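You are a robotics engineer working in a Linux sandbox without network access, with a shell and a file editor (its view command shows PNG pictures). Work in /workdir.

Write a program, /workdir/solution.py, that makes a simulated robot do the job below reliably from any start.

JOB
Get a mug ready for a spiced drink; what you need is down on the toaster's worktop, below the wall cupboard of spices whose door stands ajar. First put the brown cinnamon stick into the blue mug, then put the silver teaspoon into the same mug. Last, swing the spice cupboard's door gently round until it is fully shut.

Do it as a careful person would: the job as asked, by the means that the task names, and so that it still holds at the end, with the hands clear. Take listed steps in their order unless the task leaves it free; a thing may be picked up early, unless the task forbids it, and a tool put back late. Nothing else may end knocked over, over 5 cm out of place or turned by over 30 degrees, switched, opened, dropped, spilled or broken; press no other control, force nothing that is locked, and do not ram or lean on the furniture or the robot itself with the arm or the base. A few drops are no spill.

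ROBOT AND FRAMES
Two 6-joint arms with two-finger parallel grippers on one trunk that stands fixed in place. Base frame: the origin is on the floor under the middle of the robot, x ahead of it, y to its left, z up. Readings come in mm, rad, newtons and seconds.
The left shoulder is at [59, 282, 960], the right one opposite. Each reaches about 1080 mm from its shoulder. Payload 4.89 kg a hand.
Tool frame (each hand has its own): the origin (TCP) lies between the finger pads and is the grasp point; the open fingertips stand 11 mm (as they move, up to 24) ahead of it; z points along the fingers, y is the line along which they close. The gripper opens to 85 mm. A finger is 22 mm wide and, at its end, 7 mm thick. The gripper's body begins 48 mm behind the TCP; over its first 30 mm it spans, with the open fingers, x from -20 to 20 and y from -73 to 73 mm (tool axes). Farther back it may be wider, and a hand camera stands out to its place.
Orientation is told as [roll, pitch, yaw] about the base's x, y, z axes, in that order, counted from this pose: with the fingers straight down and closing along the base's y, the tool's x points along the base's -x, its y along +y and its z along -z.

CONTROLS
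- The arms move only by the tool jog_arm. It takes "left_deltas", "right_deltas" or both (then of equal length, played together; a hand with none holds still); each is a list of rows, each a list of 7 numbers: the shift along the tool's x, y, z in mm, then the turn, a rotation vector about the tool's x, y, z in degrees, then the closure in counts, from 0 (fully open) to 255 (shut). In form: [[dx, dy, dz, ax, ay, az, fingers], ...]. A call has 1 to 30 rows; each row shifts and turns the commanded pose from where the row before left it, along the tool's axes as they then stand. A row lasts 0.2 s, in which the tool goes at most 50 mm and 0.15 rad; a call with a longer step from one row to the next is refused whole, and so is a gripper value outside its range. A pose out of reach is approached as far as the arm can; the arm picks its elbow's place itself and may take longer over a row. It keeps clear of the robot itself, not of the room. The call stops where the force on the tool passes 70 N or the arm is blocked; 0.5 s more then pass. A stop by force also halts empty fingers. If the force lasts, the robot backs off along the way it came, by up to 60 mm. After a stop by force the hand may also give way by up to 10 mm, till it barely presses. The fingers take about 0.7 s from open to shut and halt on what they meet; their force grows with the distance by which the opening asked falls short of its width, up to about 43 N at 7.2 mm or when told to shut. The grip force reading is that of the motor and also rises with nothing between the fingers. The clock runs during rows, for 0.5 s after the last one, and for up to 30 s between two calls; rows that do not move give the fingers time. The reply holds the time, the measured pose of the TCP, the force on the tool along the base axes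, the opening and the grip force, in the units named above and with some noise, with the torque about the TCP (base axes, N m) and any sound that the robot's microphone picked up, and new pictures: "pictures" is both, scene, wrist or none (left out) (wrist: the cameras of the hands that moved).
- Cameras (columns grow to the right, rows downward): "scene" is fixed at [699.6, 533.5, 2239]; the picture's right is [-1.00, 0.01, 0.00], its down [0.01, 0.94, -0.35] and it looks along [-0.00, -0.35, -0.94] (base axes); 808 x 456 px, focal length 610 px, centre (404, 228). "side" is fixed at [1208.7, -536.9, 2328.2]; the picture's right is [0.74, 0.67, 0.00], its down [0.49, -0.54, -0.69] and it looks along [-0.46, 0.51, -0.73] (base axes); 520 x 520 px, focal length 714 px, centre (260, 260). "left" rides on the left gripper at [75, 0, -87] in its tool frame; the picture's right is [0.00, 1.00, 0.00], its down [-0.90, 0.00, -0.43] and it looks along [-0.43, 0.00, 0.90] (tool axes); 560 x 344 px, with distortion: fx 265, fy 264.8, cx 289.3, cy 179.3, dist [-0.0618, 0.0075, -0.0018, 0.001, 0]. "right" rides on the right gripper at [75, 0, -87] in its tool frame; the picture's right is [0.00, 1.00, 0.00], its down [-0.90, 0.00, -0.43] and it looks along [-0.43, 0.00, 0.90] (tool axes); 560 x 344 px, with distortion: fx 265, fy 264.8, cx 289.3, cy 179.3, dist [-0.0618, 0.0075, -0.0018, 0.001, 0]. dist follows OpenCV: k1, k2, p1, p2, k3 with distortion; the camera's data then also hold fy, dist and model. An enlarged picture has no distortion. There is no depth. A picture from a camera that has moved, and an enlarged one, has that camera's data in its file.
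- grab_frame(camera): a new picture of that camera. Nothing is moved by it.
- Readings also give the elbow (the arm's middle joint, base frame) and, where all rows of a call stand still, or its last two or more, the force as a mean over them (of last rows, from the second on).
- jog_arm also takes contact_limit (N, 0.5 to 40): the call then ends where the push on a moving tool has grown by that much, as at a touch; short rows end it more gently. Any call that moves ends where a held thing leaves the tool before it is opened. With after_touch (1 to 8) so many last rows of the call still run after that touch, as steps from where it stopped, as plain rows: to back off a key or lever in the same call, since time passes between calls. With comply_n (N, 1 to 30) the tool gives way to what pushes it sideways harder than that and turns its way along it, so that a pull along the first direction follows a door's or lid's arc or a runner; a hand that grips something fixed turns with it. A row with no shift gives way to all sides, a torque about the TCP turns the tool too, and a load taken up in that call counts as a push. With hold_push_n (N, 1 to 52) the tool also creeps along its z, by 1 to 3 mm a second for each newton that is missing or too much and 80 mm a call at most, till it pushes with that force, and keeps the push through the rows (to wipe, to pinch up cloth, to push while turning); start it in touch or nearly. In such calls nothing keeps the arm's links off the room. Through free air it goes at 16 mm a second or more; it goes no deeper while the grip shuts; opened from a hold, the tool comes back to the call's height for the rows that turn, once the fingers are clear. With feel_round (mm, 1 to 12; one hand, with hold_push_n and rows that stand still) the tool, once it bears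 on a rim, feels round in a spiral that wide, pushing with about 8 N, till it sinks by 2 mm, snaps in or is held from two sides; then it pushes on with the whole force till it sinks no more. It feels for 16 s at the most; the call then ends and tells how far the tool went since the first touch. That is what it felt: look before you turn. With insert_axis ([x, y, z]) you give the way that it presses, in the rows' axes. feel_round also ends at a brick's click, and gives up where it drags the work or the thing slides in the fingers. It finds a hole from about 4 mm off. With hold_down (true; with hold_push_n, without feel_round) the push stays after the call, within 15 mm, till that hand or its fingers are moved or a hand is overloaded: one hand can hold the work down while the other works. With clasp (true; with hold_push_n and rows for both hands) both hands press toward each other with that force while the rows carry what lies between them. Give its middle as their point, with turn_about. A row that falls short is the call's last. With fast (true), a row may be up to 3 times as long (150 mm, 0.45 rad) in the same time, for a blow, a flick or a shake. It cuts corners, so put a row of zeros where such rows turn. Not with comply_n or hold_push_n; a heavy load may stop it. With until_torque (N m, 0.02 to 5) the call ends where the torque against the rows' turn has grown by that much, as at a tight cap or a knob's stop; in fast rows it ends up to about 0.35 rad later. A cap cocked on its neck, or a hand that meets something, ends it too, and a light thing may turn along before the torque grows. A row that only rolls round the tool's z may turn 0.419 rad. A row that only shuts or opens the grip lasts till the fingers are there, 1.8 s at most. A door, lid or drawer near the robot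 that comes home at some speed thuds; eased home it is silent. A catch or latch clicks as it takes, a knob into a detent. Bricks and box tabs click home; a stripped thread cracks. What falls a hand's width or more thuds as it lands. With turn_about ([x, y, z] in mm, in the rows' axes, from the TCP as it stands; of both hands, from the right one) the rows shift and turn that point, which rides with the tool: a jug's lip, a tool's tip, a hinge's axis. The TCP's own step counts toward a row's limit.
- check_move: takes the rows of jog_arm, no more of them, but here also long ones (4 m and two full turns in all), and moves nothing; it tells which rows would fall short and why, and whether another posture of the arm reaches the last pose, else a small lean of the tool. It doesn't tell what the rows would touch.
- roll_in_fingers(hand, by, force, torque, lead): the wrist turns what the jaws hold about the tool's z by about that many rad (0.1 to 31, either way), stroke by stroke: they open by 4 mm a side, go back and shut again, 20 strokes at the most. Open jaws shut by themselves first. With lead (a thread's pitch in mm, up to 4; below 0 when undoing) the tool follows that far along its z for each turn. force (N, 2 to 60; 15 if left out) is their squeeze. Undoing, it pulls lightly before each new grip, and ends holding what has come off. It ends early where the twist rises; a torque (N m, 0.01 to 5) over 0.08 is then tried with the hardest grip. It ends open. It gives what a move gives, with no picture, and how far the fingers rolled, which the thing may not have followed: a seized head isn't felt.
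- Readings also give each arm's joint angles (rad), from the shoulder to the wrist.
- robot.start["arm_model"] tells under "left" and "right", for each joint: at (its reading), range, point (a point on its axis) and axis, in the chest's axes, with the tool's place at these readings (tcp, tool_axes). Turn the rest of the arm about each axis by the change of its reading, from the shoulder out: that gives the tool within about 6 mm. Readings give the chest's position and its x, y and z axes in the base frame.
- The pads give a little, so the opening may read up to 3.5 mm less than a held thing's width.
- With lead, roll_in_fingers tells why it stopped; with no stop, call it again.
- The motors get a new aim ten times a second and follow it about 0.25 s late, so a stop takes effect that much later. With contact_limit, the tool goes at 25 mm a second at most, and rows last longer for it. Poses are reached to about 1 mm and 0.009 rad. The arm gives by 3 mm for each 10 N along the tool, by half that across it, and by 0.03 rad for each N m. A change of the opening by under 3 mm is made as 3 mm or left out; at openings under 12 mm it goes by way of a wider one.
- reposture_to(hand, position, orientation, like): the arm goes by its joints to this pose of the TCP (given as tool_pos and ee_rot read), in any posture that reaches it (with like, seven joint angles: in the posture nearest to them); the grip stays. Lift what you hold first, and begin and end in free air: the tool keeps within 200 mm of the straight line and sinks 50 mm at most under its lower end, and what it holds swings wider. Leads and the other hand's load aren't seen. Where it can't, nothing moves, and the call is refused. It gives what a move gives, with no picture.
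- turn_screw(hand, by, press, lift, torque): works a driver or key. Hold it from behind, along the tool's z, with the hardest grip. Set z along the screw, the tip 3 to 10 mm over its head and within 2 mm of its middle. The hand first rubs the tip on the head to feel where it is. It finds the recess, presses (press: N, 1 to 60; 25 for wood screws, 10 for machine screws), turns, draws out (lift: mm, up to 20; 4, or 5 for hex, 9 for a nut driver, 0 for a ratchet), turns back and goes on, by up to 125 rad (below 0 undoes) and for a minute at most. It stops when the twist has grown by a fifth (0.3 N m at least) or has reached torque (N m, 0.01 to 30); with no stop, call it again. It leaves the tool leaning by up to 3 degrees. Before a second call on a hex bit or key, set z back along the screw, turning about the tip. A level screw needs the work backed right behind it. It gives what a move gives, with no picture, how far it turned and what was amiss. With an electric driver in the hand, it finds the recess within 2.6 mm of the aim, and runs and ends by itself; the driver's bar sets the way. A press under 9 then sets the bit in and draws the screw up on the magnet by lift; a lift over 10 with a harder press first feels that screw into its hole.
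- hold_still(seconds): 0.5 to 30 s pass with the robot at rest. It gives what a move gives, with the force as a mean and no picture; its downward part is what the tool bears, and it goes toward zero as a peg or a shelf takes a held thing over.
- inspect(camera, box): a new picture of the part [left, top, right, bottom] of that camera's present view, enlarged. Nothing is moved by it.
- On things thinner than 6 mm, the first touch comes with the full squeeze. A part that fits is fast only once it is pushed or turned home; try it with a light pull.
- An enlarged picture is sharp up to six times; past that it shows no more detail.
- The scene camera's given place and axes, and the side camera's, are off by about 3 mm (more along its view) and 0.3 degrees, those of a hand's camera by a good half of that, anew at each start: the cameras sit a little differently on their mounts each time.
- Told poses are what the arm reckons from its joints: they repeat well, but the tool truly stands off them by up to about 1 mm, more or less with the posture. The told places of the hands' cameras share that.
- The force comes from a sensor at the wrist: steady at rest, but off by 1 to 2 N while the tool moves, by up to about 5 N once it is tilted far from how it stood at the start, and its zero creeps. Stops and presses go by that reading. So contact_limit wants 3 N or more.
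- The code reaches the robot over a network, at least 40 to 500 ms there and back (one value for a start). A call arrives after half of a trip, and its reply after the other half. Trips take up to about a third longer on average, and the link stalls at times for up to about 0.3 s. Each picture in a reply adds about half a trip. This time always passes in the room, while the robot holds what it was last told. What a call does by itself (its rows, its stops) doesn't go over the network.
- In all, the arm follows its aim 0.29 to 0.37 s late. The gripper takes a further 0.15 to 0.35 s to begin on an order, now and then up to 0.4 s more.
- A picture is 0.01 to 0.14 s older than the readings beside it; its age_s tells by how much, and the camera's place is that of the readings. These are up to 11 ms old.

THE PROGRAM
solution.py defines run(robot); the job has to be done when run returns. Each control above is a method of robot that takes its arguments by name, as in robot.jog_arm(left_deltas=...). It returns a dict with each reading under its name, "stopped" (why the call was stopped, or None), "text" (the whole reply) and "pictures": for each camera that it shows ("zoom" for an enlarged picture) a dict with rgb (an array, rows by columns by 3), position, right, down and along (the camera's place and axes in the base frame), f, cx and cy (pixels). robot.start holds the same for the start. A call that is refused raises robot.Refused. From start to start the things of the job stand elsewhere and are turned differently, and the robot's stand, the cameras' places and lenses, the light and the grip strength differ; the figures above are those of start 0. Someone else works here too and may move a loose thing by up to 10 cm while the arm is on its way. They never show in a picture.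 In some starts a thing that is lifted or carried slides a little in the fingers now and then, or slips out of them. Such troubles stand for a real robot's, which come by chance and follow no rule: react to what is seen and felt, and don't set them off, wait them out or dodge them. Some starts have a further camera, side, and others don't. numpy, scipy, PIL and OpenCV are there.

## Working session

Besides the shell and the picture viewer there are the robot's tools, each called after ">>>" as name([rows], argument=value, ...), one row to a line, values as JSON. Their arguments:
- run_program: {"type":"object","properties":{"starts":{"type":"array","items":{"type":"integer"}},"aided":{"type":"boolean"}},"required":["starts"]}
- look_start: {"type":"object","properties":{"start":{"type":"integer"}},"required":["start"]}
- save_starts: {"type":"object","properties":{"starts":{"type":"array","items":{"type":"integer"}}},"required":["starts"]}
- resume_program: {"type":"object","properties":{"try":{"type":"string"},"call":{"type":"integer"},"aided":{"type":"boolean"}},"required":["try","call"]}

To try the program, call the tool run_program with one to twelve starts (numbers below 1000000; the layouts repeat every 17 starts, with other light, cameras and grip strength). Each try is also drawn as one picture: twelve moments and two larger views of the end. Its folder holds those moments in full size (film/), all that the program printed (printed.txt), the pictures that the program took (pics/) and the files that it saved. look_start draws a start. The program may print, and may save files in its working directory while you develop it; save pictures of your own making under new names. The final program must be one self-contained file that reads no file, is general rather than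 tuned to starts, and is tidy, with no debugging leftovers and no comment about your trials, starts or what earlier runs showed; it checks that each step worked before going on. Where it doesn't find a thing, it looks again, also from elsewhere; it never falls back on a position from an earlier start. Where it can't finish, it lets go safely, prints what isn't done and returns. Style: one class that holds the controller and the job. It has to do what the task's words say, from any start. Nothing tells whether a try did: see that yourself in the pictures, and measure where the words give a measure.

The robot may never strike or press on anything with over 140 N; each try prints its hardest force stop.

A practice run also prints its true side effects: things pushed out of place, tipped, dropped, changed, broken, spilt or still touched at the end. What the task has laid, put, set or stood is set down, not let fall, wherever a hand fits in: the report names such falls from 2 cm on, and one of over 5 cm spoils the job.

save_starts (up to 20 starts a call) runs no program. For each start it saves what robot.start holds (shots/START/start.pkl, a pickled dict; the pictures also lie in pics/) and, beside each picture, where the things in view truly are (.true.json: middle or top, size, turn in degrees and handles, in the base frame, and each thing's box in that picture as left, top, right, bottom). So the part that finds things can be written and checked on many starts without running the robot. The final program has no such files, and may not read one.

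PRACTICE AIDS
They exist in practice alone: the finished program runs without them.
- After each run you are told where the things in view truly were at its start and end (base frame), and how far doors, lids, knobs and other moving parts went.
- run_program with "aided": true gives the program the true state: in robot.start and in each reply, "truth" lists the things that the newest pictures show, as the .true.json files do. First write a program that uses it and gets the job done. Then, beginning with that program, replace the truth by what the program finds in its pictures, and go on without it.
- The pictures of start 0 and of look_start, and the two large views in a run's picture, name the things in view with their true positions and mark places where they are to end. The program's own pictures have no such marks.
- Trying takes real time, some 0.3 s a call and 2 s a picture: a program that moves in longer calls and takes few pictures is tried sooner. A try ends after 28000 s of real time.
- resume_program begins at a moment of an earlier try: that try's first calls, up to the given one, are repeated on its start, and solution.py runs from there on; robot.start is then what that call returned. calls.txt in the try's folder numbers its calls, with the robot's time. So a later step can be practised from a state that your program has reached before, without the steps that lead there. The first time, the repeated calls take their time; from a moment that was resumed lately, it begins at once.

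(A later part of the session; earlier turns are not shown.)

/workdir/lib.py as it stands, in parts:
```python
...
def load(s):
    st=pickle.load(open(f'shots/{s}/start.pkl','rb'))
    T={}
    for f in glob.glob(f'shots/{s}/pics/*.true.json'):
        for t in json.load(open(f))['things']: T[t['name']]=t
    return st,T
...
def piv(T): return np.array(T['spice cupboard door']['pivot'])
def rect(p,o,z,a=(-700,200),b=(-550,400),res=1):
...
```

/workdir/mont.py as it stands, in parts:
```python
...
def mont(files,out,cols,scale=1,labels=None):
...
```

```bash
cd /workdir && cat exp1.py && cat lib.py && cat mont.py && cat t1.py && nproc && free -g
```

```text
import pickle
class Dev(SpicedMug):
    log=[]
    def truth(self,r):
        T={t['name']:t for t in r.get('truth',[])}
        for n in (STICK,SPOON,'blue mug'):
            if n in T and n in self.T and (self.load is None or self.load[0]!=n) and np.abs(np.array(T[n]['centre'])-self.T[n]['centre']).max()>2.5: print('   CHANGED',n,self.T[n]['centre'],self.T[n]['yaw'],'->',T[n]['centre'],T[n]['yaw'],T[n]['tilt'])
        self.T.update(T);return T
    def snap(self,tag,cams=('left',)):
        for cam in cams:
            r=self.robot.grab_frame(camera=cam);T=self.truth(r)
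            self.log.append(dict(tag=tag,pic=r['pictures'][cam],T=dict(self.T),pose=self.pose(),gap=float(self.reading('gripper_width')),load=self.load,state={k:v for k,v in self.state.items() if k not in('pictures','arm_model')}))
        self.use();print('  ',tag)
    def inhand(self):
        n,tip,tail=self.load;ax=self.tool_axes();t=self.T[n]
        d=(tail-tip)@ax
        return 'HELD d %s tilt %.0f'%((ax@(t['centre']-self.reading('tool_pos'))-(tip+tail)/2).round(0),t['tilt']-abs(np.degrees(np.arcsin(d[2]/LENGTH[n]))))
    def use(self):
        T=self.T
        m=T['blue mug'];a=np.radians(m['yaw']);self.mug=np.array([*m['centre'][:2],0])-19.5*self.way(a);self.mug_handle=a
        for n in (STICK,SPOON):
            if n in T: t=T[n];d=self.way(np.radians(t['yaw']))*LENGTH[n]/2;m=np.array([*t['centre'][:2],0]);self.lying[n]=(m-d,m+d)
    def jog(self,rows,**o):
        s=super().jog(rows,**o);self.truth(self.state)
        extra=[k for k in self.state if not k.startswith(('left','right','chest','stop')) and k not in('text','time','pictures','truth')]
        print('t%.1f'%self.state['time'],len(rows),self.pose()[:3].round(0),np.degrees(self.pose()[3:]).round(0),'w',self.reading('gripper_width'),self.reading('gripper_force'),(s or '')[:90],{k:self.state[k] for k in extra} or '',self.inhand() if self.load else '')
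        return s
    def go(self,goal): return self.follow(self.plan(self.pose(),goal))
    def put(self,n):
        self.load=None
        self.go(self.viewpoint(self.from_room(250.,170.,TOP),330,[20,35,5,-10,50],[20,30,10,40]));self.snap('survey')
        for k in range(3):
            cost,flip,inset,lean,skew,lap,room=self.choose_grip(n)[0]
            g,l=self.grasp_pose(n,*self.lying[n][::-1 if flip else 1],inset,lean,skew);g[3]+=2*np.pi*lap
            print(n,np.round([cost,flip,inset,np.degrees(lean),np.degrees(skew),lap,room]))
            was=np.array(self.lying[n])
            self.gap=NARROW;self.go(g+RISE*HOVER);self.snap('hover')
            if np.abs(was-self.lying[n]).max()<3: break
        self.follow([g+RISE*4],step=10)
        self.follow([g-RISE*5],step=0.7,contact_limit=4)
        self.follow([self.pose()+RISE*2],step=2)
        self.load=l;self.set_gap(SHUT if n==SPOON else 6.7)
        held=lambda:self.reading('gripper_width')>self.gap+1.2
        self.follow([g+RISE*HOVER],step=10)
        if not held(): return False
        for k in range(3):
            path,c=self.insertion(l);print(self.dbg);was=self.mug
            self.go(path[0]);self.snap('over')
            if not held(): return False
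            if np.abs(was-self.mug).max()<3: break
        self.follow(path[1:3],step=5,contact_limit=6);self.snap('half')
        self.follow(path[3:],step=3,contact_limit=4)
        self.follow([path[-1]-RISE*4],step=0.7,contact_limit=3)
        self.load=None;self.set_gap(20.)
        self.follow(path[::-1],step=8);self.snap('out');print(self.T[n])
        return True
    def run(self):
        self.T={};self.truth(self.state)
        U=np.array([1,-1,0])/2**.5;W=np.array([1,1,0])/2**.5
        self.room=np.array([U,W,UP]);self.corner=np.array(self.T['spice cupboard door']['pivot'])-HINGE[0]*U-HINGE[1]*W;self.door=np.radians(35)
        self.use()
        for n in (STICK,SPOON):
            for k in range(3):
                if self.put(n): break
        self.gap=WIDE
        self.go(self.viewpoint(self.mug+UP*960,200,[0,20,-20,40,-40,60,-60],[-10,0,10,20]));self.snap('check')
def run(robot):
    d=Dev(robot)
    try: d.run()
    finally: pickle.dump(d.log,open('log.pkl','wb'))
import pickle,json,glob,numpy as np,cv2
from mont import mont
def load(s):
    st=pickle.load(open(f'shots/{s}/start.pkl','rb'))
    T={}
    for f in glob.glob(f'shots/{s}/pics/*.true.json'):
        for t in json.load(open(f))['things']: T[t['name']]=t
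    return st,T
def proj(p,P):
    d=np.asarray(P,float)-p['position']
    z=d@np.array(p['along']);x=d@np.array(p['right'])/z;y=d@np.array(p['down'])/z
    ok=z>1
    if 'dist' in p:
        k1,k2,p1,p2,k3=p['dist'];r2=x*x+y*y;g=1+k1*r2+k2*r2*r2+k3*r2**3
        x,y=x*g+2*p1*x*y+p2*(r2+2*x*x),y*g+p1*(r2+2*y*y)+2*p2*x*y
    return np.stack([np.where(ok,p['f']*x+p['cx'],-1e4),np.where(ok,p.get('fy',p['f'])*y+p['cy'],-1e4)],-1)
def ray(p,uv):
    uv=np.asarray(uv,float)
    xd=(uv[...,0]-p['cx'])/p['f'];yd=(uv[...,1]-p['cy'])/p.get('fy',p['f']);x,y=xd,yd
    if 'dist' in p:
        k1,k2,p1,p2,k3=p['dist']
        for _ in range(10):
            r2=x*x+y*y;g=1+k1*r2+k2*r2*r2+k3*r2**3
            x,y=(xd-2*p1*x*y-p2*(r2+2*x*x))/g,(yd-p1*(r2+2*y*y)-2*p2*x*y)/g
    return x[...,None]*np.array(p['right'])+y[...,None]*np.array(p['down'])+np.array(p['along'])
def hit(p,uv,z):
    r=ray(p,uv);return p['position']+r*((z-p['position'][2])/r[...,2])[...,None]
U=np.array([1,-1,0])/2**.5;W=np.array([1,1,0])/2**.5;Z=np.array([0,0,1.])
def piv(T): return np.array(T['spice cupboard door']['pivot'])
def rect(p,o,z,a=(-700,200),b=(-550,400),res=1):
    A,B=np.meshgrid(np.arange(a[0],a[1],res),np.arange(b[1],b[0],-res))
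    P=o+A[...,None]*U+B[...,None]*W+z*Z
    uv=proj(p,P).astype(np.float32)
    im=cv2.remap(p['rgb'][...,::-1],uv[...,0],uv[...,1],cv2.INTER_CUBIC)
    for x in range(int(np.ceil(a[0]/100))*100,a[1],100):
        X=int((x-a[0])/res);cv2.line(im,(X,0),(X,im.shape[0]),(0,255,0),1);cv2.putText(im,str(x),(X+2,12),0,.4,(0,255,255))
    for y in range(int(np.ceil(b[0]/100))*100,b[1],100):
        Y=int((b[1]-y)/res);cv2.line(im,(0,Y),(im.shape[1],Y),(0,255,0),1);cv2.putText(im,str(y),(2,Y-2),0,.4,(0,255,255))
    return im
def loadpic(f):
    p=json.load(open(f.replace('.png','.json')))
    p={k:(np.array(v) if isinstance(v,list) else v) for k,v in p.items()}
    p['rgb']=cv2.imread(f)[...,::-1].copy();return p
import cv2,numpy as np,sys
def mont(files,out,cols,scale=1,labels=None):
    ims=[cv2.imread(f) if isinstance(f,str) else f for f in files]
    h=max(i.shape[0] for i in ims if i is not None);w=max(i.shape[1] for i in ims if i is not None)
    rows=(len(ims)+cols-1)//cols
    M=np.zeros((rows*h,cols*w,3),np.uint8)
    for k,i in enumerate(ims):
        if i is None: continue
        i=i.copy()
        if labels: cv2.putText(i,str(labels[k]),(5,25),0,0.8,(0,255,255),2)
        M[k//cols*h:k//cols*h+i.shape[0],k%cols*w:k%cols*w+i.shape[1]]=i
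    if scale!=1: M=cv2.resize(M,None,fx=scale,fy=scale,interpolation=cv2.INTER_AREA)
    cv2.imwrite(out,M)
from lib import *
import core,time
from core import *
class R:
    def __init__(s,st): s.start=st
def mk(s):
    st,T=load(s);c=SpicedMug(R(st))
    c.room=np.array([U,W,Z]);c.corner=piv(T)-HINGE[0]*U-HINGE[1]*W;c.door=np.radians(35)
    m=T['blue mug'];a=np.radians(m['yaw']);c.mug=np.array([*m['centre'][:2],0])-19.5*c.way(a);c.mug_handle=a
    for n in (STICK,SPOON):
        t=T[n];d=c.way(np.radians(t['yaw']))*LENGTH[n]/2;m=np.array([*t['centre'][:2],0]);c.lying[n]=(m-d,m+d)
    return c,st,T
if __name__=='__main__':
    ims=[]
    for s,cam in ((10,'side'),(7,'side'),(4,'scene'),(14,'side')):
        c,st,T=mk(s);p=st['pictures'][cam];pose=c.pose()[None];ax=c.axes(pose)
        arm,rad,play=c.arm_balls(pose,ax);hb=c.hand_balls(85)
        C=np.vstack([arm[0],pose[0,:3]+hb[:,:3]@ax[0]]);rad=np.r_[rad,hb[:,3]]
        im=cv2.resize(p['rgb'][...,::-1],None,fx=1.5,fy=1.5)
        for x,r in zip(C,rad):
            cv2.circle(im,tuple(np.int32(proj(p,x)*1.5)),int(1.5*r*p['f']/((x-p['position'])@p['along'])),(0,0,255),1)
        ims.append(im[:700,:900])
    mont(ims,'v/r.png',2)
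    print(c.upper,c.fore,c.link,c.tool,c.upper_side,c.fore_side,c.wrist_side)
    for s in range(17):
        c,st,T=mk(s);pose=c.pose()
        for n in (STICK,SPOON):
            t0=time.time();o=c.choose_grip(n)
            if not o: print(s,n,'NONE');continue
            cost,flip,inset,lean,skew,lap,room=o[0]
            g,l=c.grasp_pose(n,*c.lying[n][::-1 if flip else 1],inset,lean,skew);g[3]+=2*np.pi*lap
            ip,ic=c.insertions(l);far,wall,turn,steep,shift,k=c.dbg
            t1=time.time();c.gap=30;c.load=None
            res=[]
            try: p=c.plan(pose,g+RISE*40);res.append(round(float(np.min(c.clearance(p,30))),1))
            except Trouble: res.append('X')
            c.gap=10;c.load=l
            try: p=c.plan(g+RISE*40,ip+RISE*106);res.append(round(float(np.min(c.clearance(p,10,l))),1))
            except Trouble: res.append('X')
            pose=ip+RISE*106
            print(s,n[:5],len(o),'cost %.0f inset %d lean %.0f skew %.0f head %.0f room %.0f | far %.0f wall %.1f turn %.0f steep %.0f shift %.0f'%(cost,inset,*np.degrees([lean,skew,g[3]]),room,far[k],wall[k],np.degrees(turn[k]),np.degrees(steep[k]),shift[k]),res,'%.1f %.1f'%(t1-t0,time.time()-t1))
2
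               total        used        free      shared  buff/cache   available
Mem:               3           0           3           0           0           3
Swap:              0           0           0
```

```bash
cd /workdir && cat > show1.py <<'E'
from lib import *
ims=[];lab=[]
for s in (0,3,5,8,11,16):
    st,T=load(s)
    ims.append(st['pictures']['left']['rgb'][...,::-1]);lab.append(s)
mont(ims,'v/a.png',3,1,lab)
ims=[];lab=[]
for s in (0,3,5,8,11,16):
    st,T=load(s)
    ims.append(st['pictures']['scene']['rgb'][...,::-1]);lab.append(s)
mont(ims,'v/b.png',2,1,lab)
for s in range(17):
    st,T=load(s);print(s,list(st['pictures']),np.round(st['pictures']['scene']['position']),st['left_tool_pos'],piv(T))
print([k for k in st])
print(T)
E
python3 show1.py
```

```text
0 ['scene', 'right', 'left', 'side'] [ 700.  534. 2239.] [513.2, 282.2, 1230.0] [1146.  170.    0.]
1 ['scene', 'right', 'left', 'side'] [ 535.  242. 2316.] [512.3, 281.8, 1229.8] [1146.  170.    0.]
2 ['scene', 'right', 'left', 'side'] [ 237.  143. 2250.] [512.7, 282.0, 1229.6] [1146.  170.    0.]
3 ['scene', 'right', 'left', 'side'] [ 261.  -39. 2242.] [513.1, 282.5, 1230.4] [1146.  170.    0.]
4 ['scene', 'right', 'left', 'side'] [ 461.  395. 2305.] [512.6, 282.1, 1229.7] [1076.  241.    0.]
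5 ['scene', 'right', 'left', 'side'] [ 343.  222. 2295.] [513.3, 281.4, 1229.5] [1111.  206.    0.]
6 ['scene', 'right', 'left', 'side'] [ 447.  166. 2319.] [513.0, 282.6, 1229.1] [1111.  206.    0.]
7 ['scene', 'right', 'left', 'side'] [ 348.  197. 2311.] [512.7, 281.3, 1229.9] [1076.  241.    0.]
8 ['scene', 'right', 'left', 'side'] [ 383.  210. 2319.] [512.5, 281.5, 1230.1] [1076.  241.    0.]
9 ['scene', 'right', 'left', 'side'] [ 332.   34. 2281.] [512.8, 282.0, 1229.0] [1146.  170.    0.]
10 ['scene', 'right', 'left', 'side'] [ 245.  -37. 2247.] [512.8, 282.3, 1229.8] [1111.  206.    0.]
11 ['scene', 'right', 'left', 'side'] [ 395.  187. 2318.] [512.8, 281.9, 1229.3] [1076.  241.    0.]
12 ['scene', 'right', 'left', 'side'] [ 260.   44. 2278.] [512.7, 282.1, 1229.3] [1076.  241.    0.]
13 ['scene', 'right', 'left', 'side'] [ 356.  102. 2300.] [512.7, 282.5, 1229.6] [1111.  206.    0.]
14 ['scene', 'right', 'left', 'side'] [ 430.  380. 2304.] [512.7, 282.1, 1229.9] [1076.  241.    0.]
15 ['scene', 'right', 'left', 'side'] [ 280.  131. 2278.] [512.9, 282.2, 1230.1] [1111.  206.    0.]
16 ['scene', 'right', 'left', 'side'] [ 340.  344. 2278.] [512.7, 281.9, 1229.3] [1111.  206.    0.]
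['stopped', 'text', 'time', 'left_tool_pos', 'left_ee_rot', 'left_contact_force', 'left_moment', 'left_gripper_width', 'left_gripper_force', 'left_joint angles', 'left_elbow', 'right_tool_pos', 'right_ee_rot', 'right_contact_force', 'right_moment', 'right_gripper_width', 'right_gripper_force', 'right_joint angles', 'right_elbow', 'chest position', 'chest axes', 'pictures', 'arm_model']
{'cinnamon stick': {'name': 'cinnamon stick', 'centre': [817.0, 195.0, 914.0], 'size': [75.0, 11.0, 9.0], 'yaw': 160.0, 'tilt': 0, 'foot_top_z': [910.0, 919.0], 'box': [238, 250, 253, 279]}, 'tea mug': {'name': 'tea mug', 'top': [773.0, 416.0, 916.0], 'size': [51.0, 51.0], 'yaw': -56.0}, 'teaspoon': {'name': 'teaspoon', 'centre': [675.0, 358.0, 913.0], 'size': [135.0, 26.0, 6.0], 'yaw': -18.0, 'tilt': 1, 'foot_top_z': [909.0, 917.0], 'handles': [[694.0, 352.0, 914.0]], 'box': [317, 170, 350, 231]}, 'spice cupboard door': {'name': 'spice cupboard door', 'centre': [855.0, 260.0, 1673.0], 'handles': [[642.0, 259.0, 1467.0]], 'moves': 'turns', 'axis': [0.0, 0.0, 1.0], 'pivot': [1111.0, 206.0, 0.0], 'now': 35.0, 'shut_open': [0.0, 100.0]}, 'blue mug': {'name': 'blue mug', 'centre': [783.0, 401.0, 956.0], 'size': [117.0, 78.0, 92.0], 'yaw': -56.0, 'tilt': 0, 'foot_top_z': [910.0, 1002.0], 'handles': [[812.0, 359.0, 962.0]], 'box': [326, 231, 391, 299]}, 'cooker front right burner knob': {'name': 'cooker front right burner knob', 'centre': [435.0, 389.0, 818.0], 'handles': [[434.0, 387.0, 818.0]], 'moves': 'turns', 'axis': [0.71, 0.71, 0.0], 'pivot': [443.0, 397.0, 818.0], 'now': 0.0, 'shut_open': [0.0, 170.0], 'box': [341, 44, 362, 66]}}
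```

View /workdir/v/a.png

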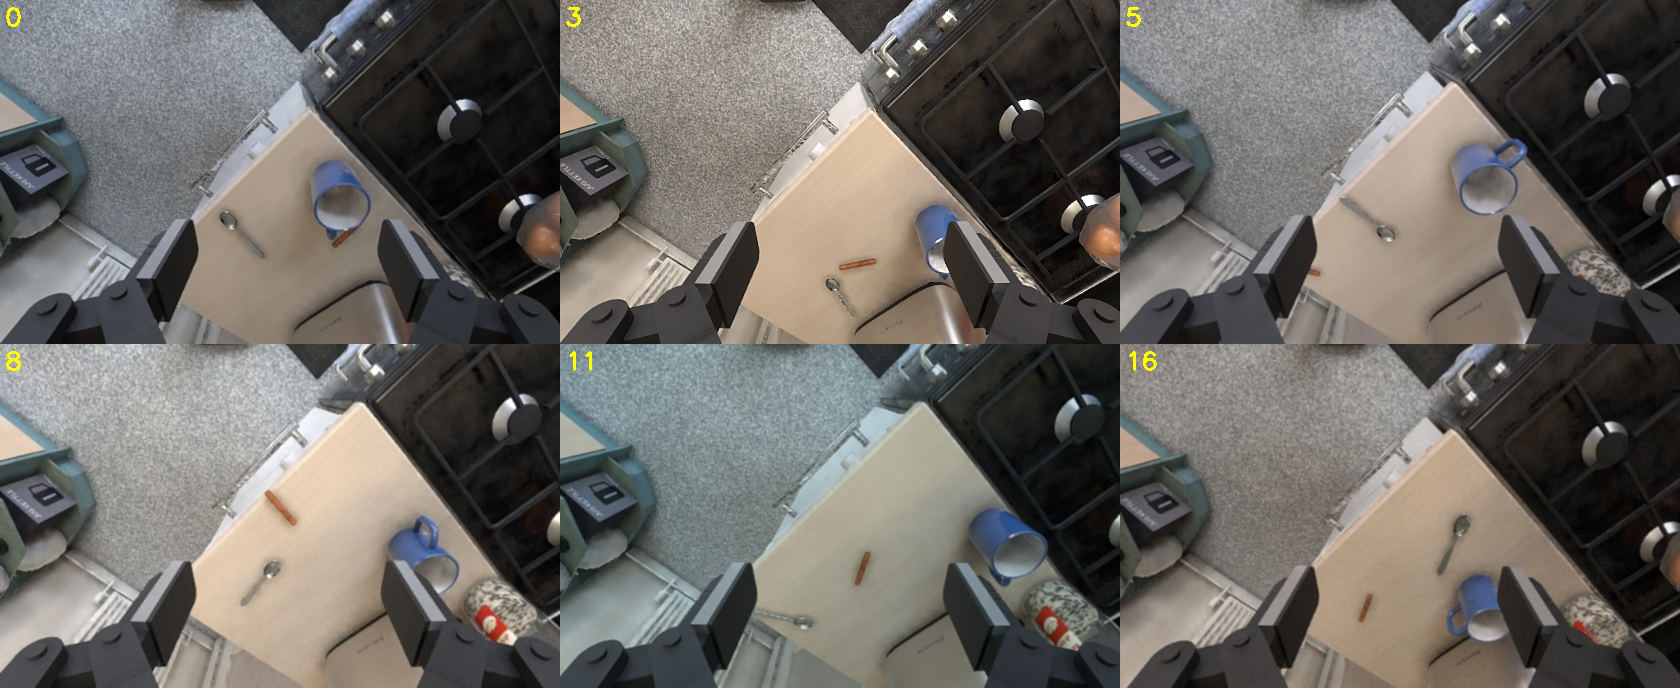

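View /workdir/v/b.png

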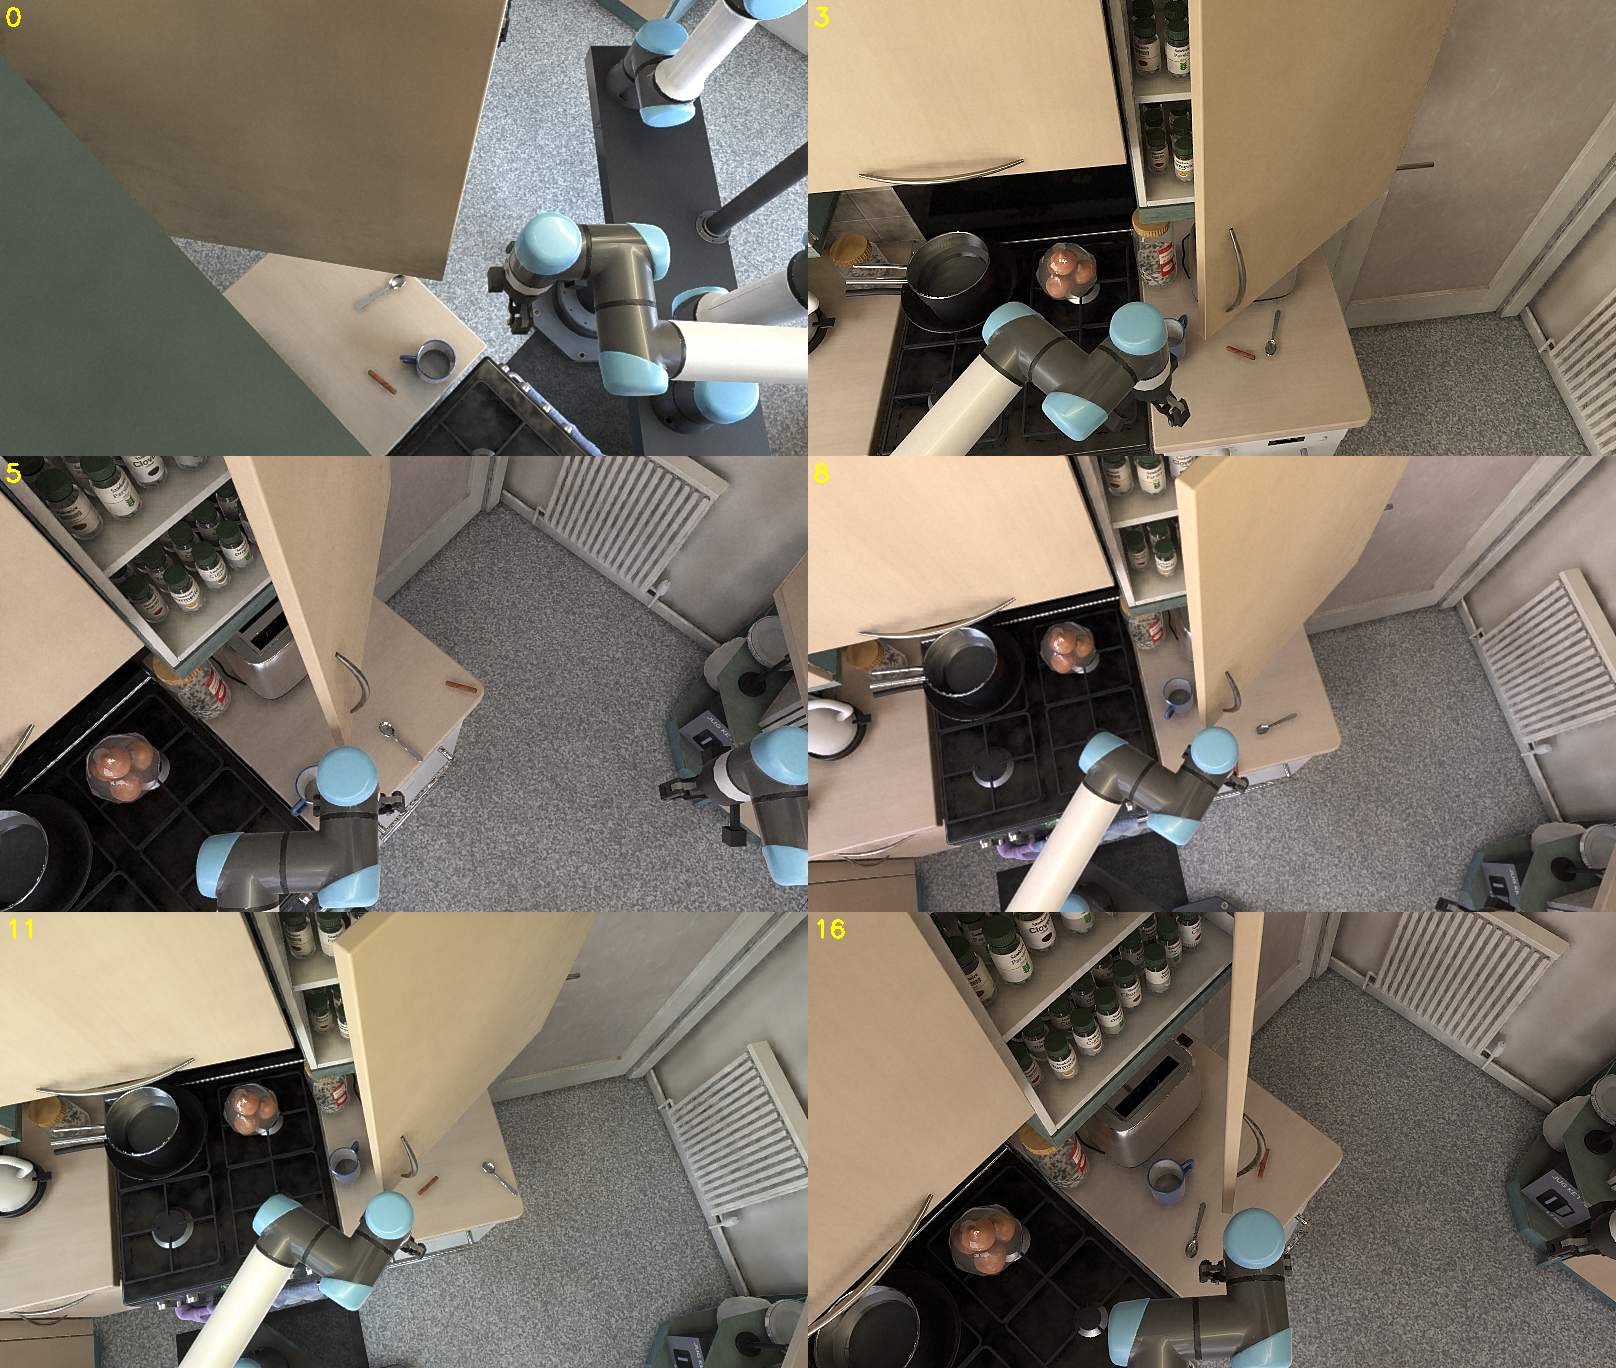

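>>> save_starts(starts=[17,18,19,20,21,22,23,24,25,26,27,28,29,30,31,32,33,34,35,36])

```text
shots/17: start.pkl, pics/000_scene.true.json, pics/000_right.true.json, pics/000_left.true.json, pics/000_side.true.json
shots/18: start.pkl, pics/000_scene.true.json, pics/000_right.true.json, pics/000_left.true.json, pics/000_side.true.json
shots/19: start.pkl, pics/000_scene.true.json, pics/000_right.true.json, pics/000_left.true.json, pics/000_side.true.json
shots/20: start.pkl, pics/000_scene.true.json, pics/000_right.true.json, pics/000_left.true.json, pics/000_side.true.json
shots/21: start.pkl, pics/000_scene.true.json, pics/000_right.true.json, pics/000_left.true.json, pics/000_side.true.json
shots/22: start.pkl, pics/000_scene.true.json, pics/000_right.true.json, pics/000_left.true.json, pics/000_side.true.json
shots/23: start.pkl, pics/000_scene.true.json, pics/000_right.true.json, pics/000_left.true.json, pics/000_side.true.json
shots/24: start.pkl, pics/000_scene.true.json, pics/000_right.true.json, pics/000_left.true.json, pics/000_side.true.json
shots/25: start.pkl, pics/000_scene.true.json, pics/000_right.true.json, pics/000_left.true.json, pics/000_side.true.json
shots/26: start.pkl, pics/000_scene.true.json, pics/000_right.true.json, pics/000_left.true.json, pics/000_side.true.json
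shots/27: start.pkl, pics/000_scene.true.json, pics/000_right.true.json, pics/000_left.true.json, pics/000_side.true.json
shots/28: start.pkl, pics/000_scene.true.json, pics/000_right.true.json, pics/000_left.true.json, pics/000_side.true.json
shots/29: start.pkl, pics/000_scene.true.json, pics/000_right.true.json, pics/000_left.true.json, pics/000_side.true.json
shots/30: start.pkl, pics/000_scene.true.json, pics/000_right.true.json, pics/000_left.true.json, pics/000_side.true.json
shots/31: start.pkl, pics/000_scene.true.json, pics/000_right.true.json, pics/000_left.true.json, pics/000_side.true.json
shots/32: start.pkl, pics/000_scene.true.json, pics/000_right.true.json, pics/000_left.true.json, pics/000_side.true.json
shots/33: start.pkl, pics/000_scene.true.json, pics/000_right.true.json, pics/000_left.true.json, pics/000_side.true.json
shots/34: start.pkl, pics/000_scene.true.json, pics/000_right.true.json, pics/000_left.true.json, pics/000_side.true.json
shots/35: start.pkl, pics/000_scene.true.json, pics/000_right.true.json, pics/000_left.true.json, pics/000_side.true.json
shots/36: start.pkl, pics/000_scene.true.json, pics/000_right.true.json, pics/000_left.true.json, pics/000_side.true.json
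```

```bash
cd /workdir && cat > show2.py <<'E'
from lib import *
import sys
ims=[];lab=[]
for s in (1,3,5,7):
    L=pickle.load(open(f'runs/009_start{s}/log.pkl','rb'))
    print(s,[l['tag'] for l in L])
    sel=[l for l in L if l['tag'] in('survey','hover','over','check')]
    for l in sel[:3]+sel[-3:]:
        ims.append(l['pic']['rgb'][...,::-1]);lab.append(f"{s} {l['tag']}")
mont(ims,'v/a.png',4,0.8,lab)
E
python3 show2.py
```

```text
1 ['survey', 'hover', 'over', 'half', 'out', 'survey', 'hover', 'over', 'half', 'out', 'check']
3 ['survey', 'hover', 'over', 'half', 'out', 'survey', 'hover', 'survey', 'hover', 'survey', 'hover', 'over', 'check']
5 ['survey', 'hover', 'hover', 'over', 'half', 'out', 'survey', 'hover', 'over', 'half', 'out', 'check']
7 ['survey', 'hover', 'over', 'half', 'out', 'survey', 'hover', 'over', 'half', 'out', 'check']
```

View /workdir/v/a.png

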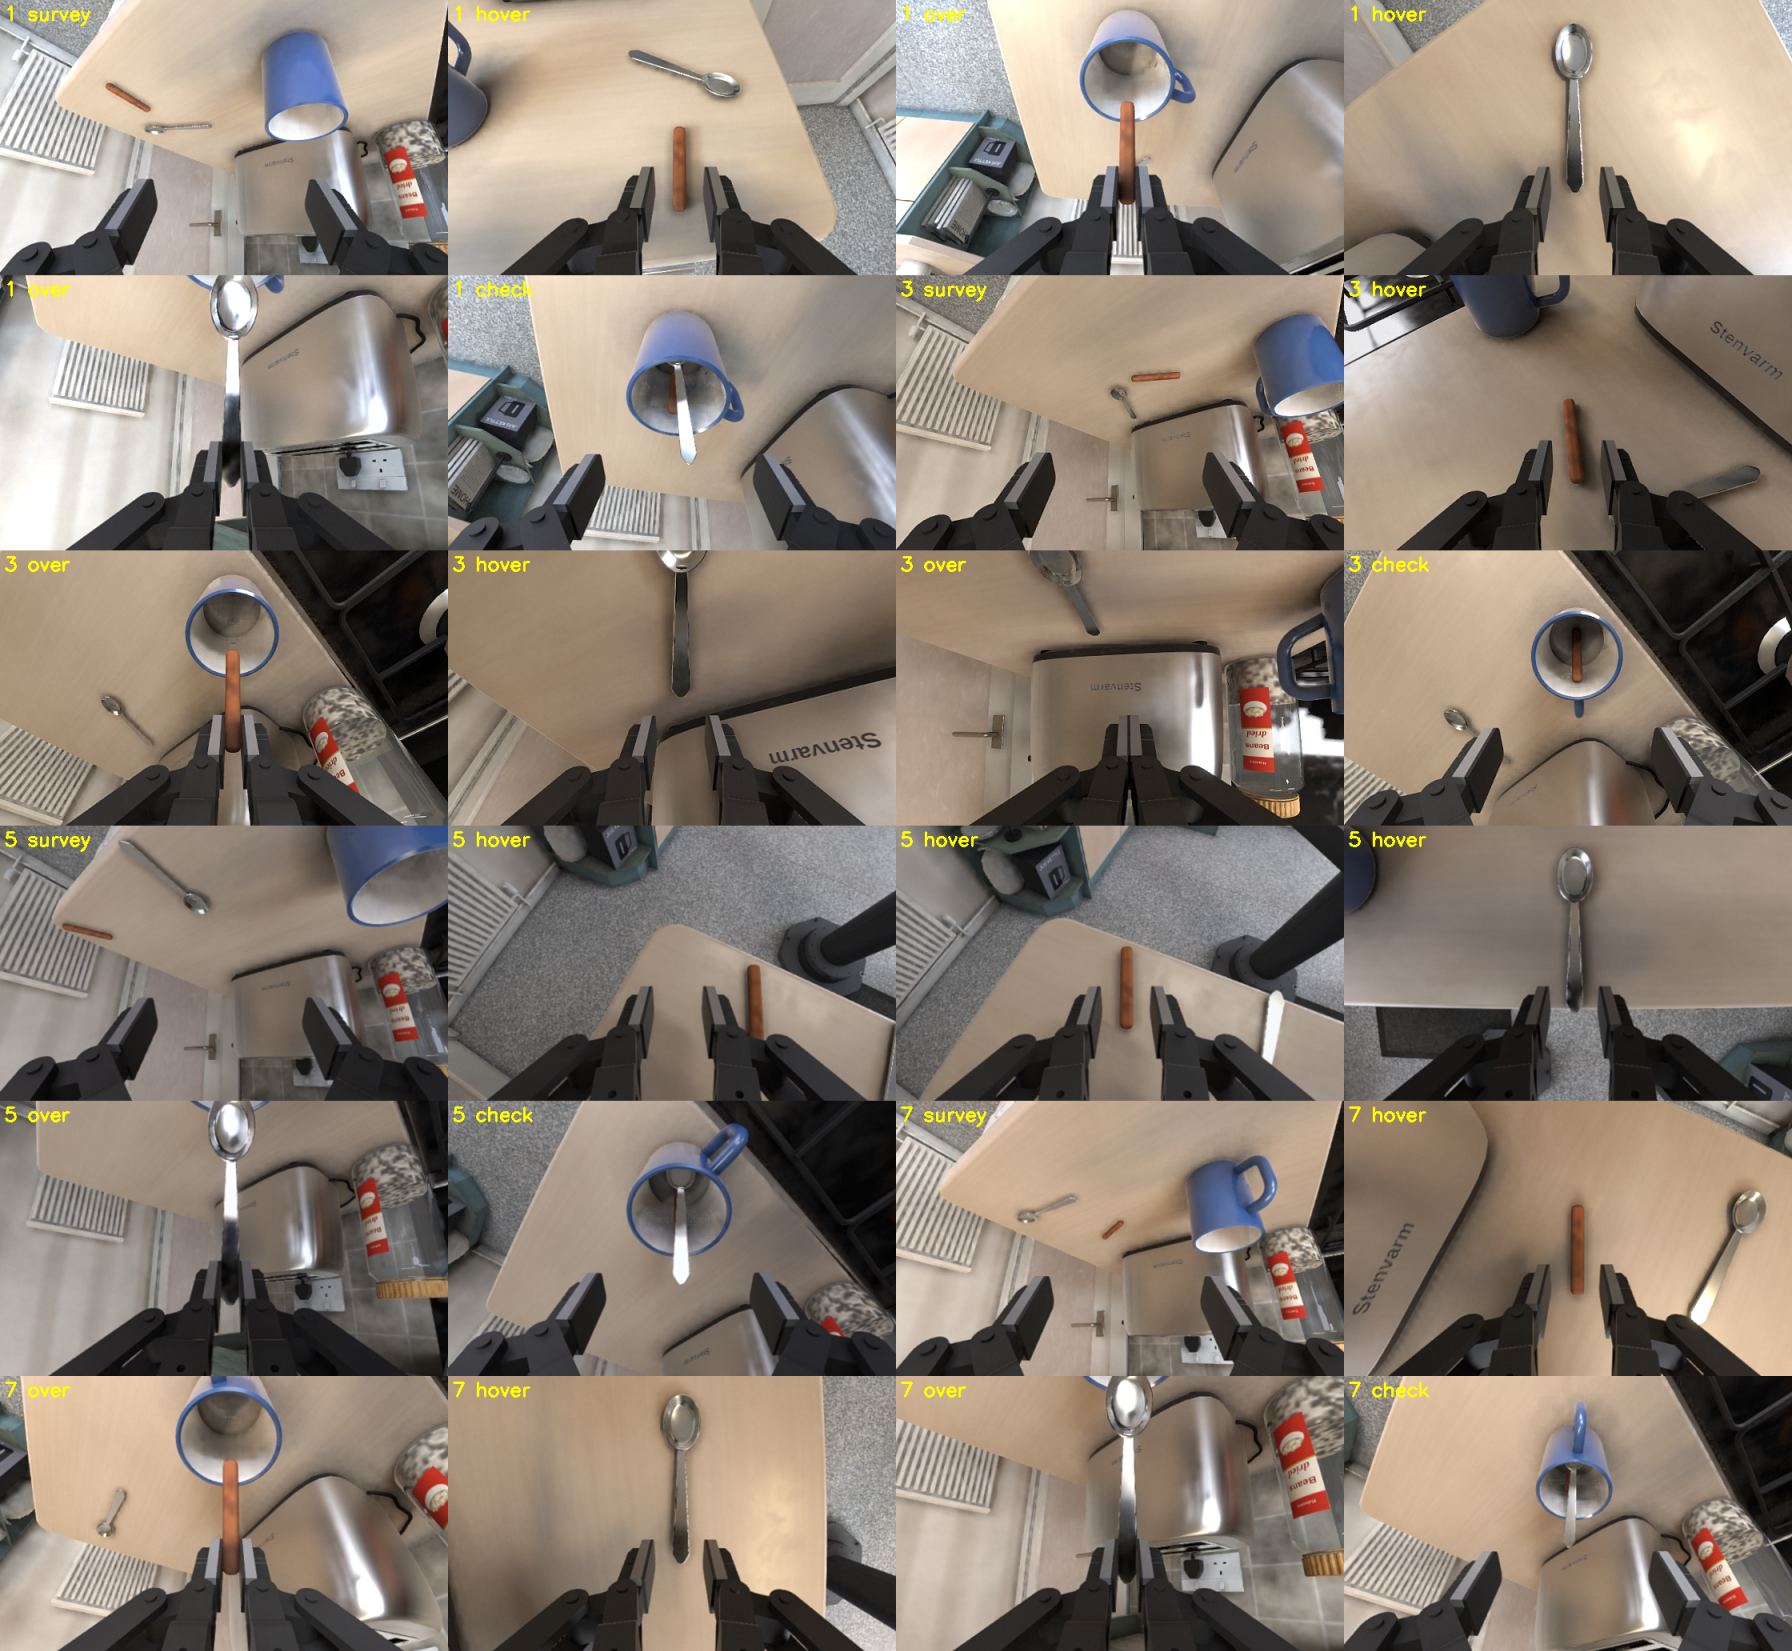

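```bash
cd /workdir && grep -n CHANGED runs/009_start*/printed.txt | cut -c1-200; head -12 runs/009_start5/printed.txt | cut -c1-200; cat > cmp.py <<'E'
from lib import *
for s in range(17,37):
    a,A=load(s);b,B=load(s%17)
    print(s,list(a['pictures']),piv(A)-piv(B),A['spice cupboard door']['now'],[ (np.array(A[n]['centre'])-B[n]['centre']).tolist()[:2]+[A[n]['yaw']-B[n]['yaw']] for n in ('cinnamon stick','teaspoon','blue mug') if n in A and n in B],np.round(a['pictures']['scene']['position']-b['pictures']['scene']['position']),a['pictures']['left']['f'])
E
python3 cmp.py
```

```text
runs/009_start1/printed.txt:20:   CHANGED cinnamon stick [733.0, 313.0, 953.0] 141.0 -> [736.0, 310.0, 951.0] 141.0 62
runs/009_start1/printed.txt:42:   CHANGED teaspoon [734.0, 317.0, 980.0] -10.0 -> [740.0, 313.0, 974.0] -16.0 56
runs/009_start2/printed.txt:20:   CHANGED cinnamon stick [802.0, 343.0, 953.0] 159.0 -> [806.0, 342.0, 952.0] 159.0 64
runs/009_start2/printed.txt:43:   CHANGED cinnamon stick [806.0, 342.0, 952.0] 159.0 -> [802.0, 342.0, 949.0] 141.0 52
runs/009_start2/printed.txt:44:   CHANGED teaspoon [802.0, 345.0, 980.0] -6.0 -> [808.0, 344.0, 974.0] -12.0 56
runs/009_start3/printed.txt:18:   CHANGED cinnamon stick [718.0, 438.0, 952.0] -178.0 -> [724.0, 439.0, 949.0] -178.0 53
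runs/009_start4/printed.txt:19:   CHANGED cinnamon stick [548.0, 420.0, 951.0] 179.0 -> [552.0, 420.0, 949.0] 178.0 53
runs/009_start4/printed.txt:39:   CHANGED cinnamon stick [552.0, 420.0, 949.0] 178.0 -> [555.0, 420.0, 950.0] 171.0 57
runs/009_start4/printed.txt:42:   CHANGED teaspoon [551.0, 424.0, 980.0] 30.0 -> [557.0, 425.0, 974.0] 23.0 57
runs/009_start5/printed.txt:4:   CHANGED cinnamon stick [839.0, 60.0, 914.0] 71.0 -> [788.0, 106.0, 914.0] 69.0 0
runs/009_start5/printed.txt:22:   CHANGED cinnamon stick [610.0, 390.0, 951.0] -3.0 -> [615.0, 389.0, 948.0] -3.0 52
runs/009_start5/printed.txt:44:   CHANGED cinnamon stick [615.0, 389.0, 948.0] -3.0 -> [618.0, 389.0, 950.0] -4.0 58
runs/009_start5/printed.txt:47:   CHANGED teaspoon [615.0, 389.0, 980.0] -4.0 -> [621.0, 390.0, 974.0] -3.0 56
runs/009_start6/printed.txt:18:   CHANGED cinnamon stick [680.0, 451.0, 952.0] 3.0 -> [681.0, 452.0, 941.0] 11.0 34
runs/009_start6/printed.txt:42:   CHANGED teaspoon [683.0, 451.0, 990.0] 3.0 -> [695.0, 455.0, 982.0] 3.0 50
runs/009_start7/printed.txt:20:   CHANGED cinnamon stick [679.0, 434.0, 958.0] 168.0 -> [680.0, 434.0, 940.0] 163.0 33
runs/009_start7/printed.txt:43:   CHANGED teaspoon [683.0, 435.0, 990.0] 1.0 -> [694.0, 432.0, 982.0] -3.0 50
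runs/009_start8/printed.txt:18:   CHANGED cinnamon stick [681.0, 494.0, 951.0] 8.0 -> [677.0, 497.0, 942.0] 14.0 36
t3.6 12 [ 632.  266. 1091.] [10. 40.] w 85.2 0.1   
   survey
cinnamon stick [ 32.   0.   7. -42.   0.   0.  26.]
   CHANGED cinnamon stick [839.0, 60.0, 914.0] 71.0 -> [788.0, 106.0, 914.0] 69.0 0
t10.4 22 [853.  98. 976.] [ 72. -42.] w 30.4 0.1   
   hover
cinnamon stick [ 25.   0.   7. -50.   0.   0.  25.]
t14.2 7 [804. 146. 974.] [ 69. -50.] w 30.4 0.1   
   hover
t16.8 8 [803. 145. 938.] [ 69. -50.] w 30.4 0.0   
t19.6 13 [803. 145. 933.] [ 69. -50.] w 30.4 0.1 stopped in row 11 (left hand): the force on the tool changed by as much as was asked; the   
t20.8 2 [803. 145. 935.] [ 69. -50.] w 30.4 0.0   
17 ['scene', 'right', 'left', 'side'] [0. 0. 0.] 35.0 [[0.0, 0.0, 0.0], [0.0, 0.0, 0.0], [0.0, 0.0, 0.0]] [-391. -136.    2.] 265.0
18 ['scene', 'right', 'left', 'side'] [0. 0. 0.] 35.0 [[0.0, 0.0, 0.0], [0.0, 0.0, 0.0], [0.0, 0.0, 0.0]] [-253. -270.  -62.] 265.0
19 ['scene', 'right', 'left', 'side'] [0. 0. 0.] 35.0 [[0.0, 0.0, 0.0], [0.0, 0.0, 0.0], [0.0, 0.0, 0.0]] [142. 132.  36.] 265.0
20 ['scene', 'right', 'left', 'side'] [0. 0. 0.] 35.0 [[0.0, 0.0, 0.0], [0.0, 0.0, 0.0], [0.0, 0.0, 0.0]] [ 0. 35.  6.] 265.0
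21 ['scene', 'right', 'left', 'side'] [0. 0. 0.] 35.0 [[0.0, 0.0, 0.0], [0.0, 0.0, 0.0], [0.0, 0.0, 0.0]] [-203. -380.  -34.] 265.0
22 ['scene', 'right', 'left', 'side'] [0. 0. 0.] 35.0 [[0.0, 0.0, 0.0], [0.0, 0.0, 0.0], [0.0, 0.0, 0.0]] [168.  -2.  29.] 265.0
23 ['scene', 'right', 'left', 'side'] [0. 0. 0.] 35.0 [[0.0, 0.0, 0.0], [0.0, 0.0, 0.0], [0.0, 0.0, 0.0]] [-187.  190.  -69.] 265.0
24 ['scene', 'right', 'left', 'side'] [0. 0. 0.] 35.0 [[0.0, 0.0, 0.0], [0.0, 0.0, 0.0], [0.0, 0.0, 0.0]] [-45. -20. -11.] 265.0
25 ['scene', 'right', 'left', 'side'] [0. 0. 0.] 35.0 [[0.0, 0.0, 0.0], [0.0, 0.0, 0.0], [0.0, 0.0, 0.0]] [ -27. -106.   -7.] 265.0
26 ['scene', 'right', 'left', 'side'] [0. 0. 0.] 35.0 [[0.0, 0.0, 0.0], [0.0, 0.0, 0.0], [0.0, 0.0, 0.0]] [ 7. 14.  3.] 265.0
27 ['scene', 'right', 'left', 'side'] [0. 0. 0.] 35.0 [[0.0, 0.0, 0.0], [0.0, 0.0, 0.0], [0.0, 0.0, 0.0]] [235. 194.  76.] 265.0
28 ['scene', 'right', 'left', 'side'] [0. 0. 0.] 35.0 [[0.0, 0.0, 0.0], [0.0, 0.0, 0.0], [0.0, 0.0, 0.0]] [-65.  -4. -14.] 265.0
29 ['scene', 'right', 'left', 'side'] [0. 0. 0.] 35.0 [[0.0, 0.0, 0.0], [0.0, 0.0, 0.0], [0.0, 0.0, 0.0]] [316. -52.  46.] 265.0
30 ['scene', 'right', 'left', 'side'] [0. 0. 0.] 35.0 [[0.0, 0.0, 0.0], [0.0, 0.0, 0.0], [0.0, 0.0, 0.0]] [-113. -152.  -56.] 265.0
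31 ['scene', 'right', 'left', 'side'] [0. 0. 0.] 35.0 [[0.0, 0.0, 0.0], [0.0, 0.0, 0.0], [0.0, 0.0, 0.0]] [-227. -153.  -43.] 265.0
32 ['scene', 'right', 'left', 'side'] [0. 0. 0.] 35.0 [[0.0, 0.0, 0.0], [0.0, 0.0, 0.0], [0.0, 0.0, 0.0]] [88. 59. 25.] 265.0
33 ['scene', 'right', 'left', 'side'] [0. 0. 0.] 35.0 [[0.0, 0.0, 0.0], [0.0, 0.0, 0.0], [0.0, 0.0, 0.0]] [  65. -110.   31.] 265.0
34 ['scene', 'right', 'left', 'side'] [0. 0. 0.] 35.0 [[0.0, 0.0, 0.0], [0.0, 0.0, 0.0], [0.0, 0.0, 0.0]] [-301. -504.   54.] 265.0
35 ['scene', 'right', 'left', 'side'] [0. 0. 0.] 35.0 [[0.0, 0.0, 0.0], [0.0, 0.0, 0.0], [0.0, 0.0, 0.0]] [-198. -242.  -40.] 265.0
36 ['scene', 'right', 'left', 'side'] [0. 0. 0.] 35.0 [[0.0, 0.0, 0.0], [0.0, 0.0, 0.0], [0.0, 0.0, 0.0]] [295. 105.  64.] 265.0
```

```bash
cd /workdir && cat > show3.py <<'E'
from lib import *
from core import *
ims=[];lab=[]
for s in (0,5,11,28):
    st,T=load(s);p=st['pictures']['left'];o=piv(T)-545*U-345*W
    im=rect(p,o,910,(-100,600),(-100,450),1.25)
    f=im.astype(np.float32)
    ch=np.log((f[...,2]+15)/(f[...,0]+15));g=p['rgb'].astype(np.float32);m=np.median(np.log((g[...,0]+15)/(g[...,2]+15)))
    ims+=[im,cv2.cvtColor(np.uint8(np.clip(128+400*(ch-m),0,255)),cv2.COLOR_GRAY2BGR)];lab+=[s,'']
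mont(ims,'v/a.png',4,0.85,lab)
E
python3 show3.py
```

```text
(no output)
```

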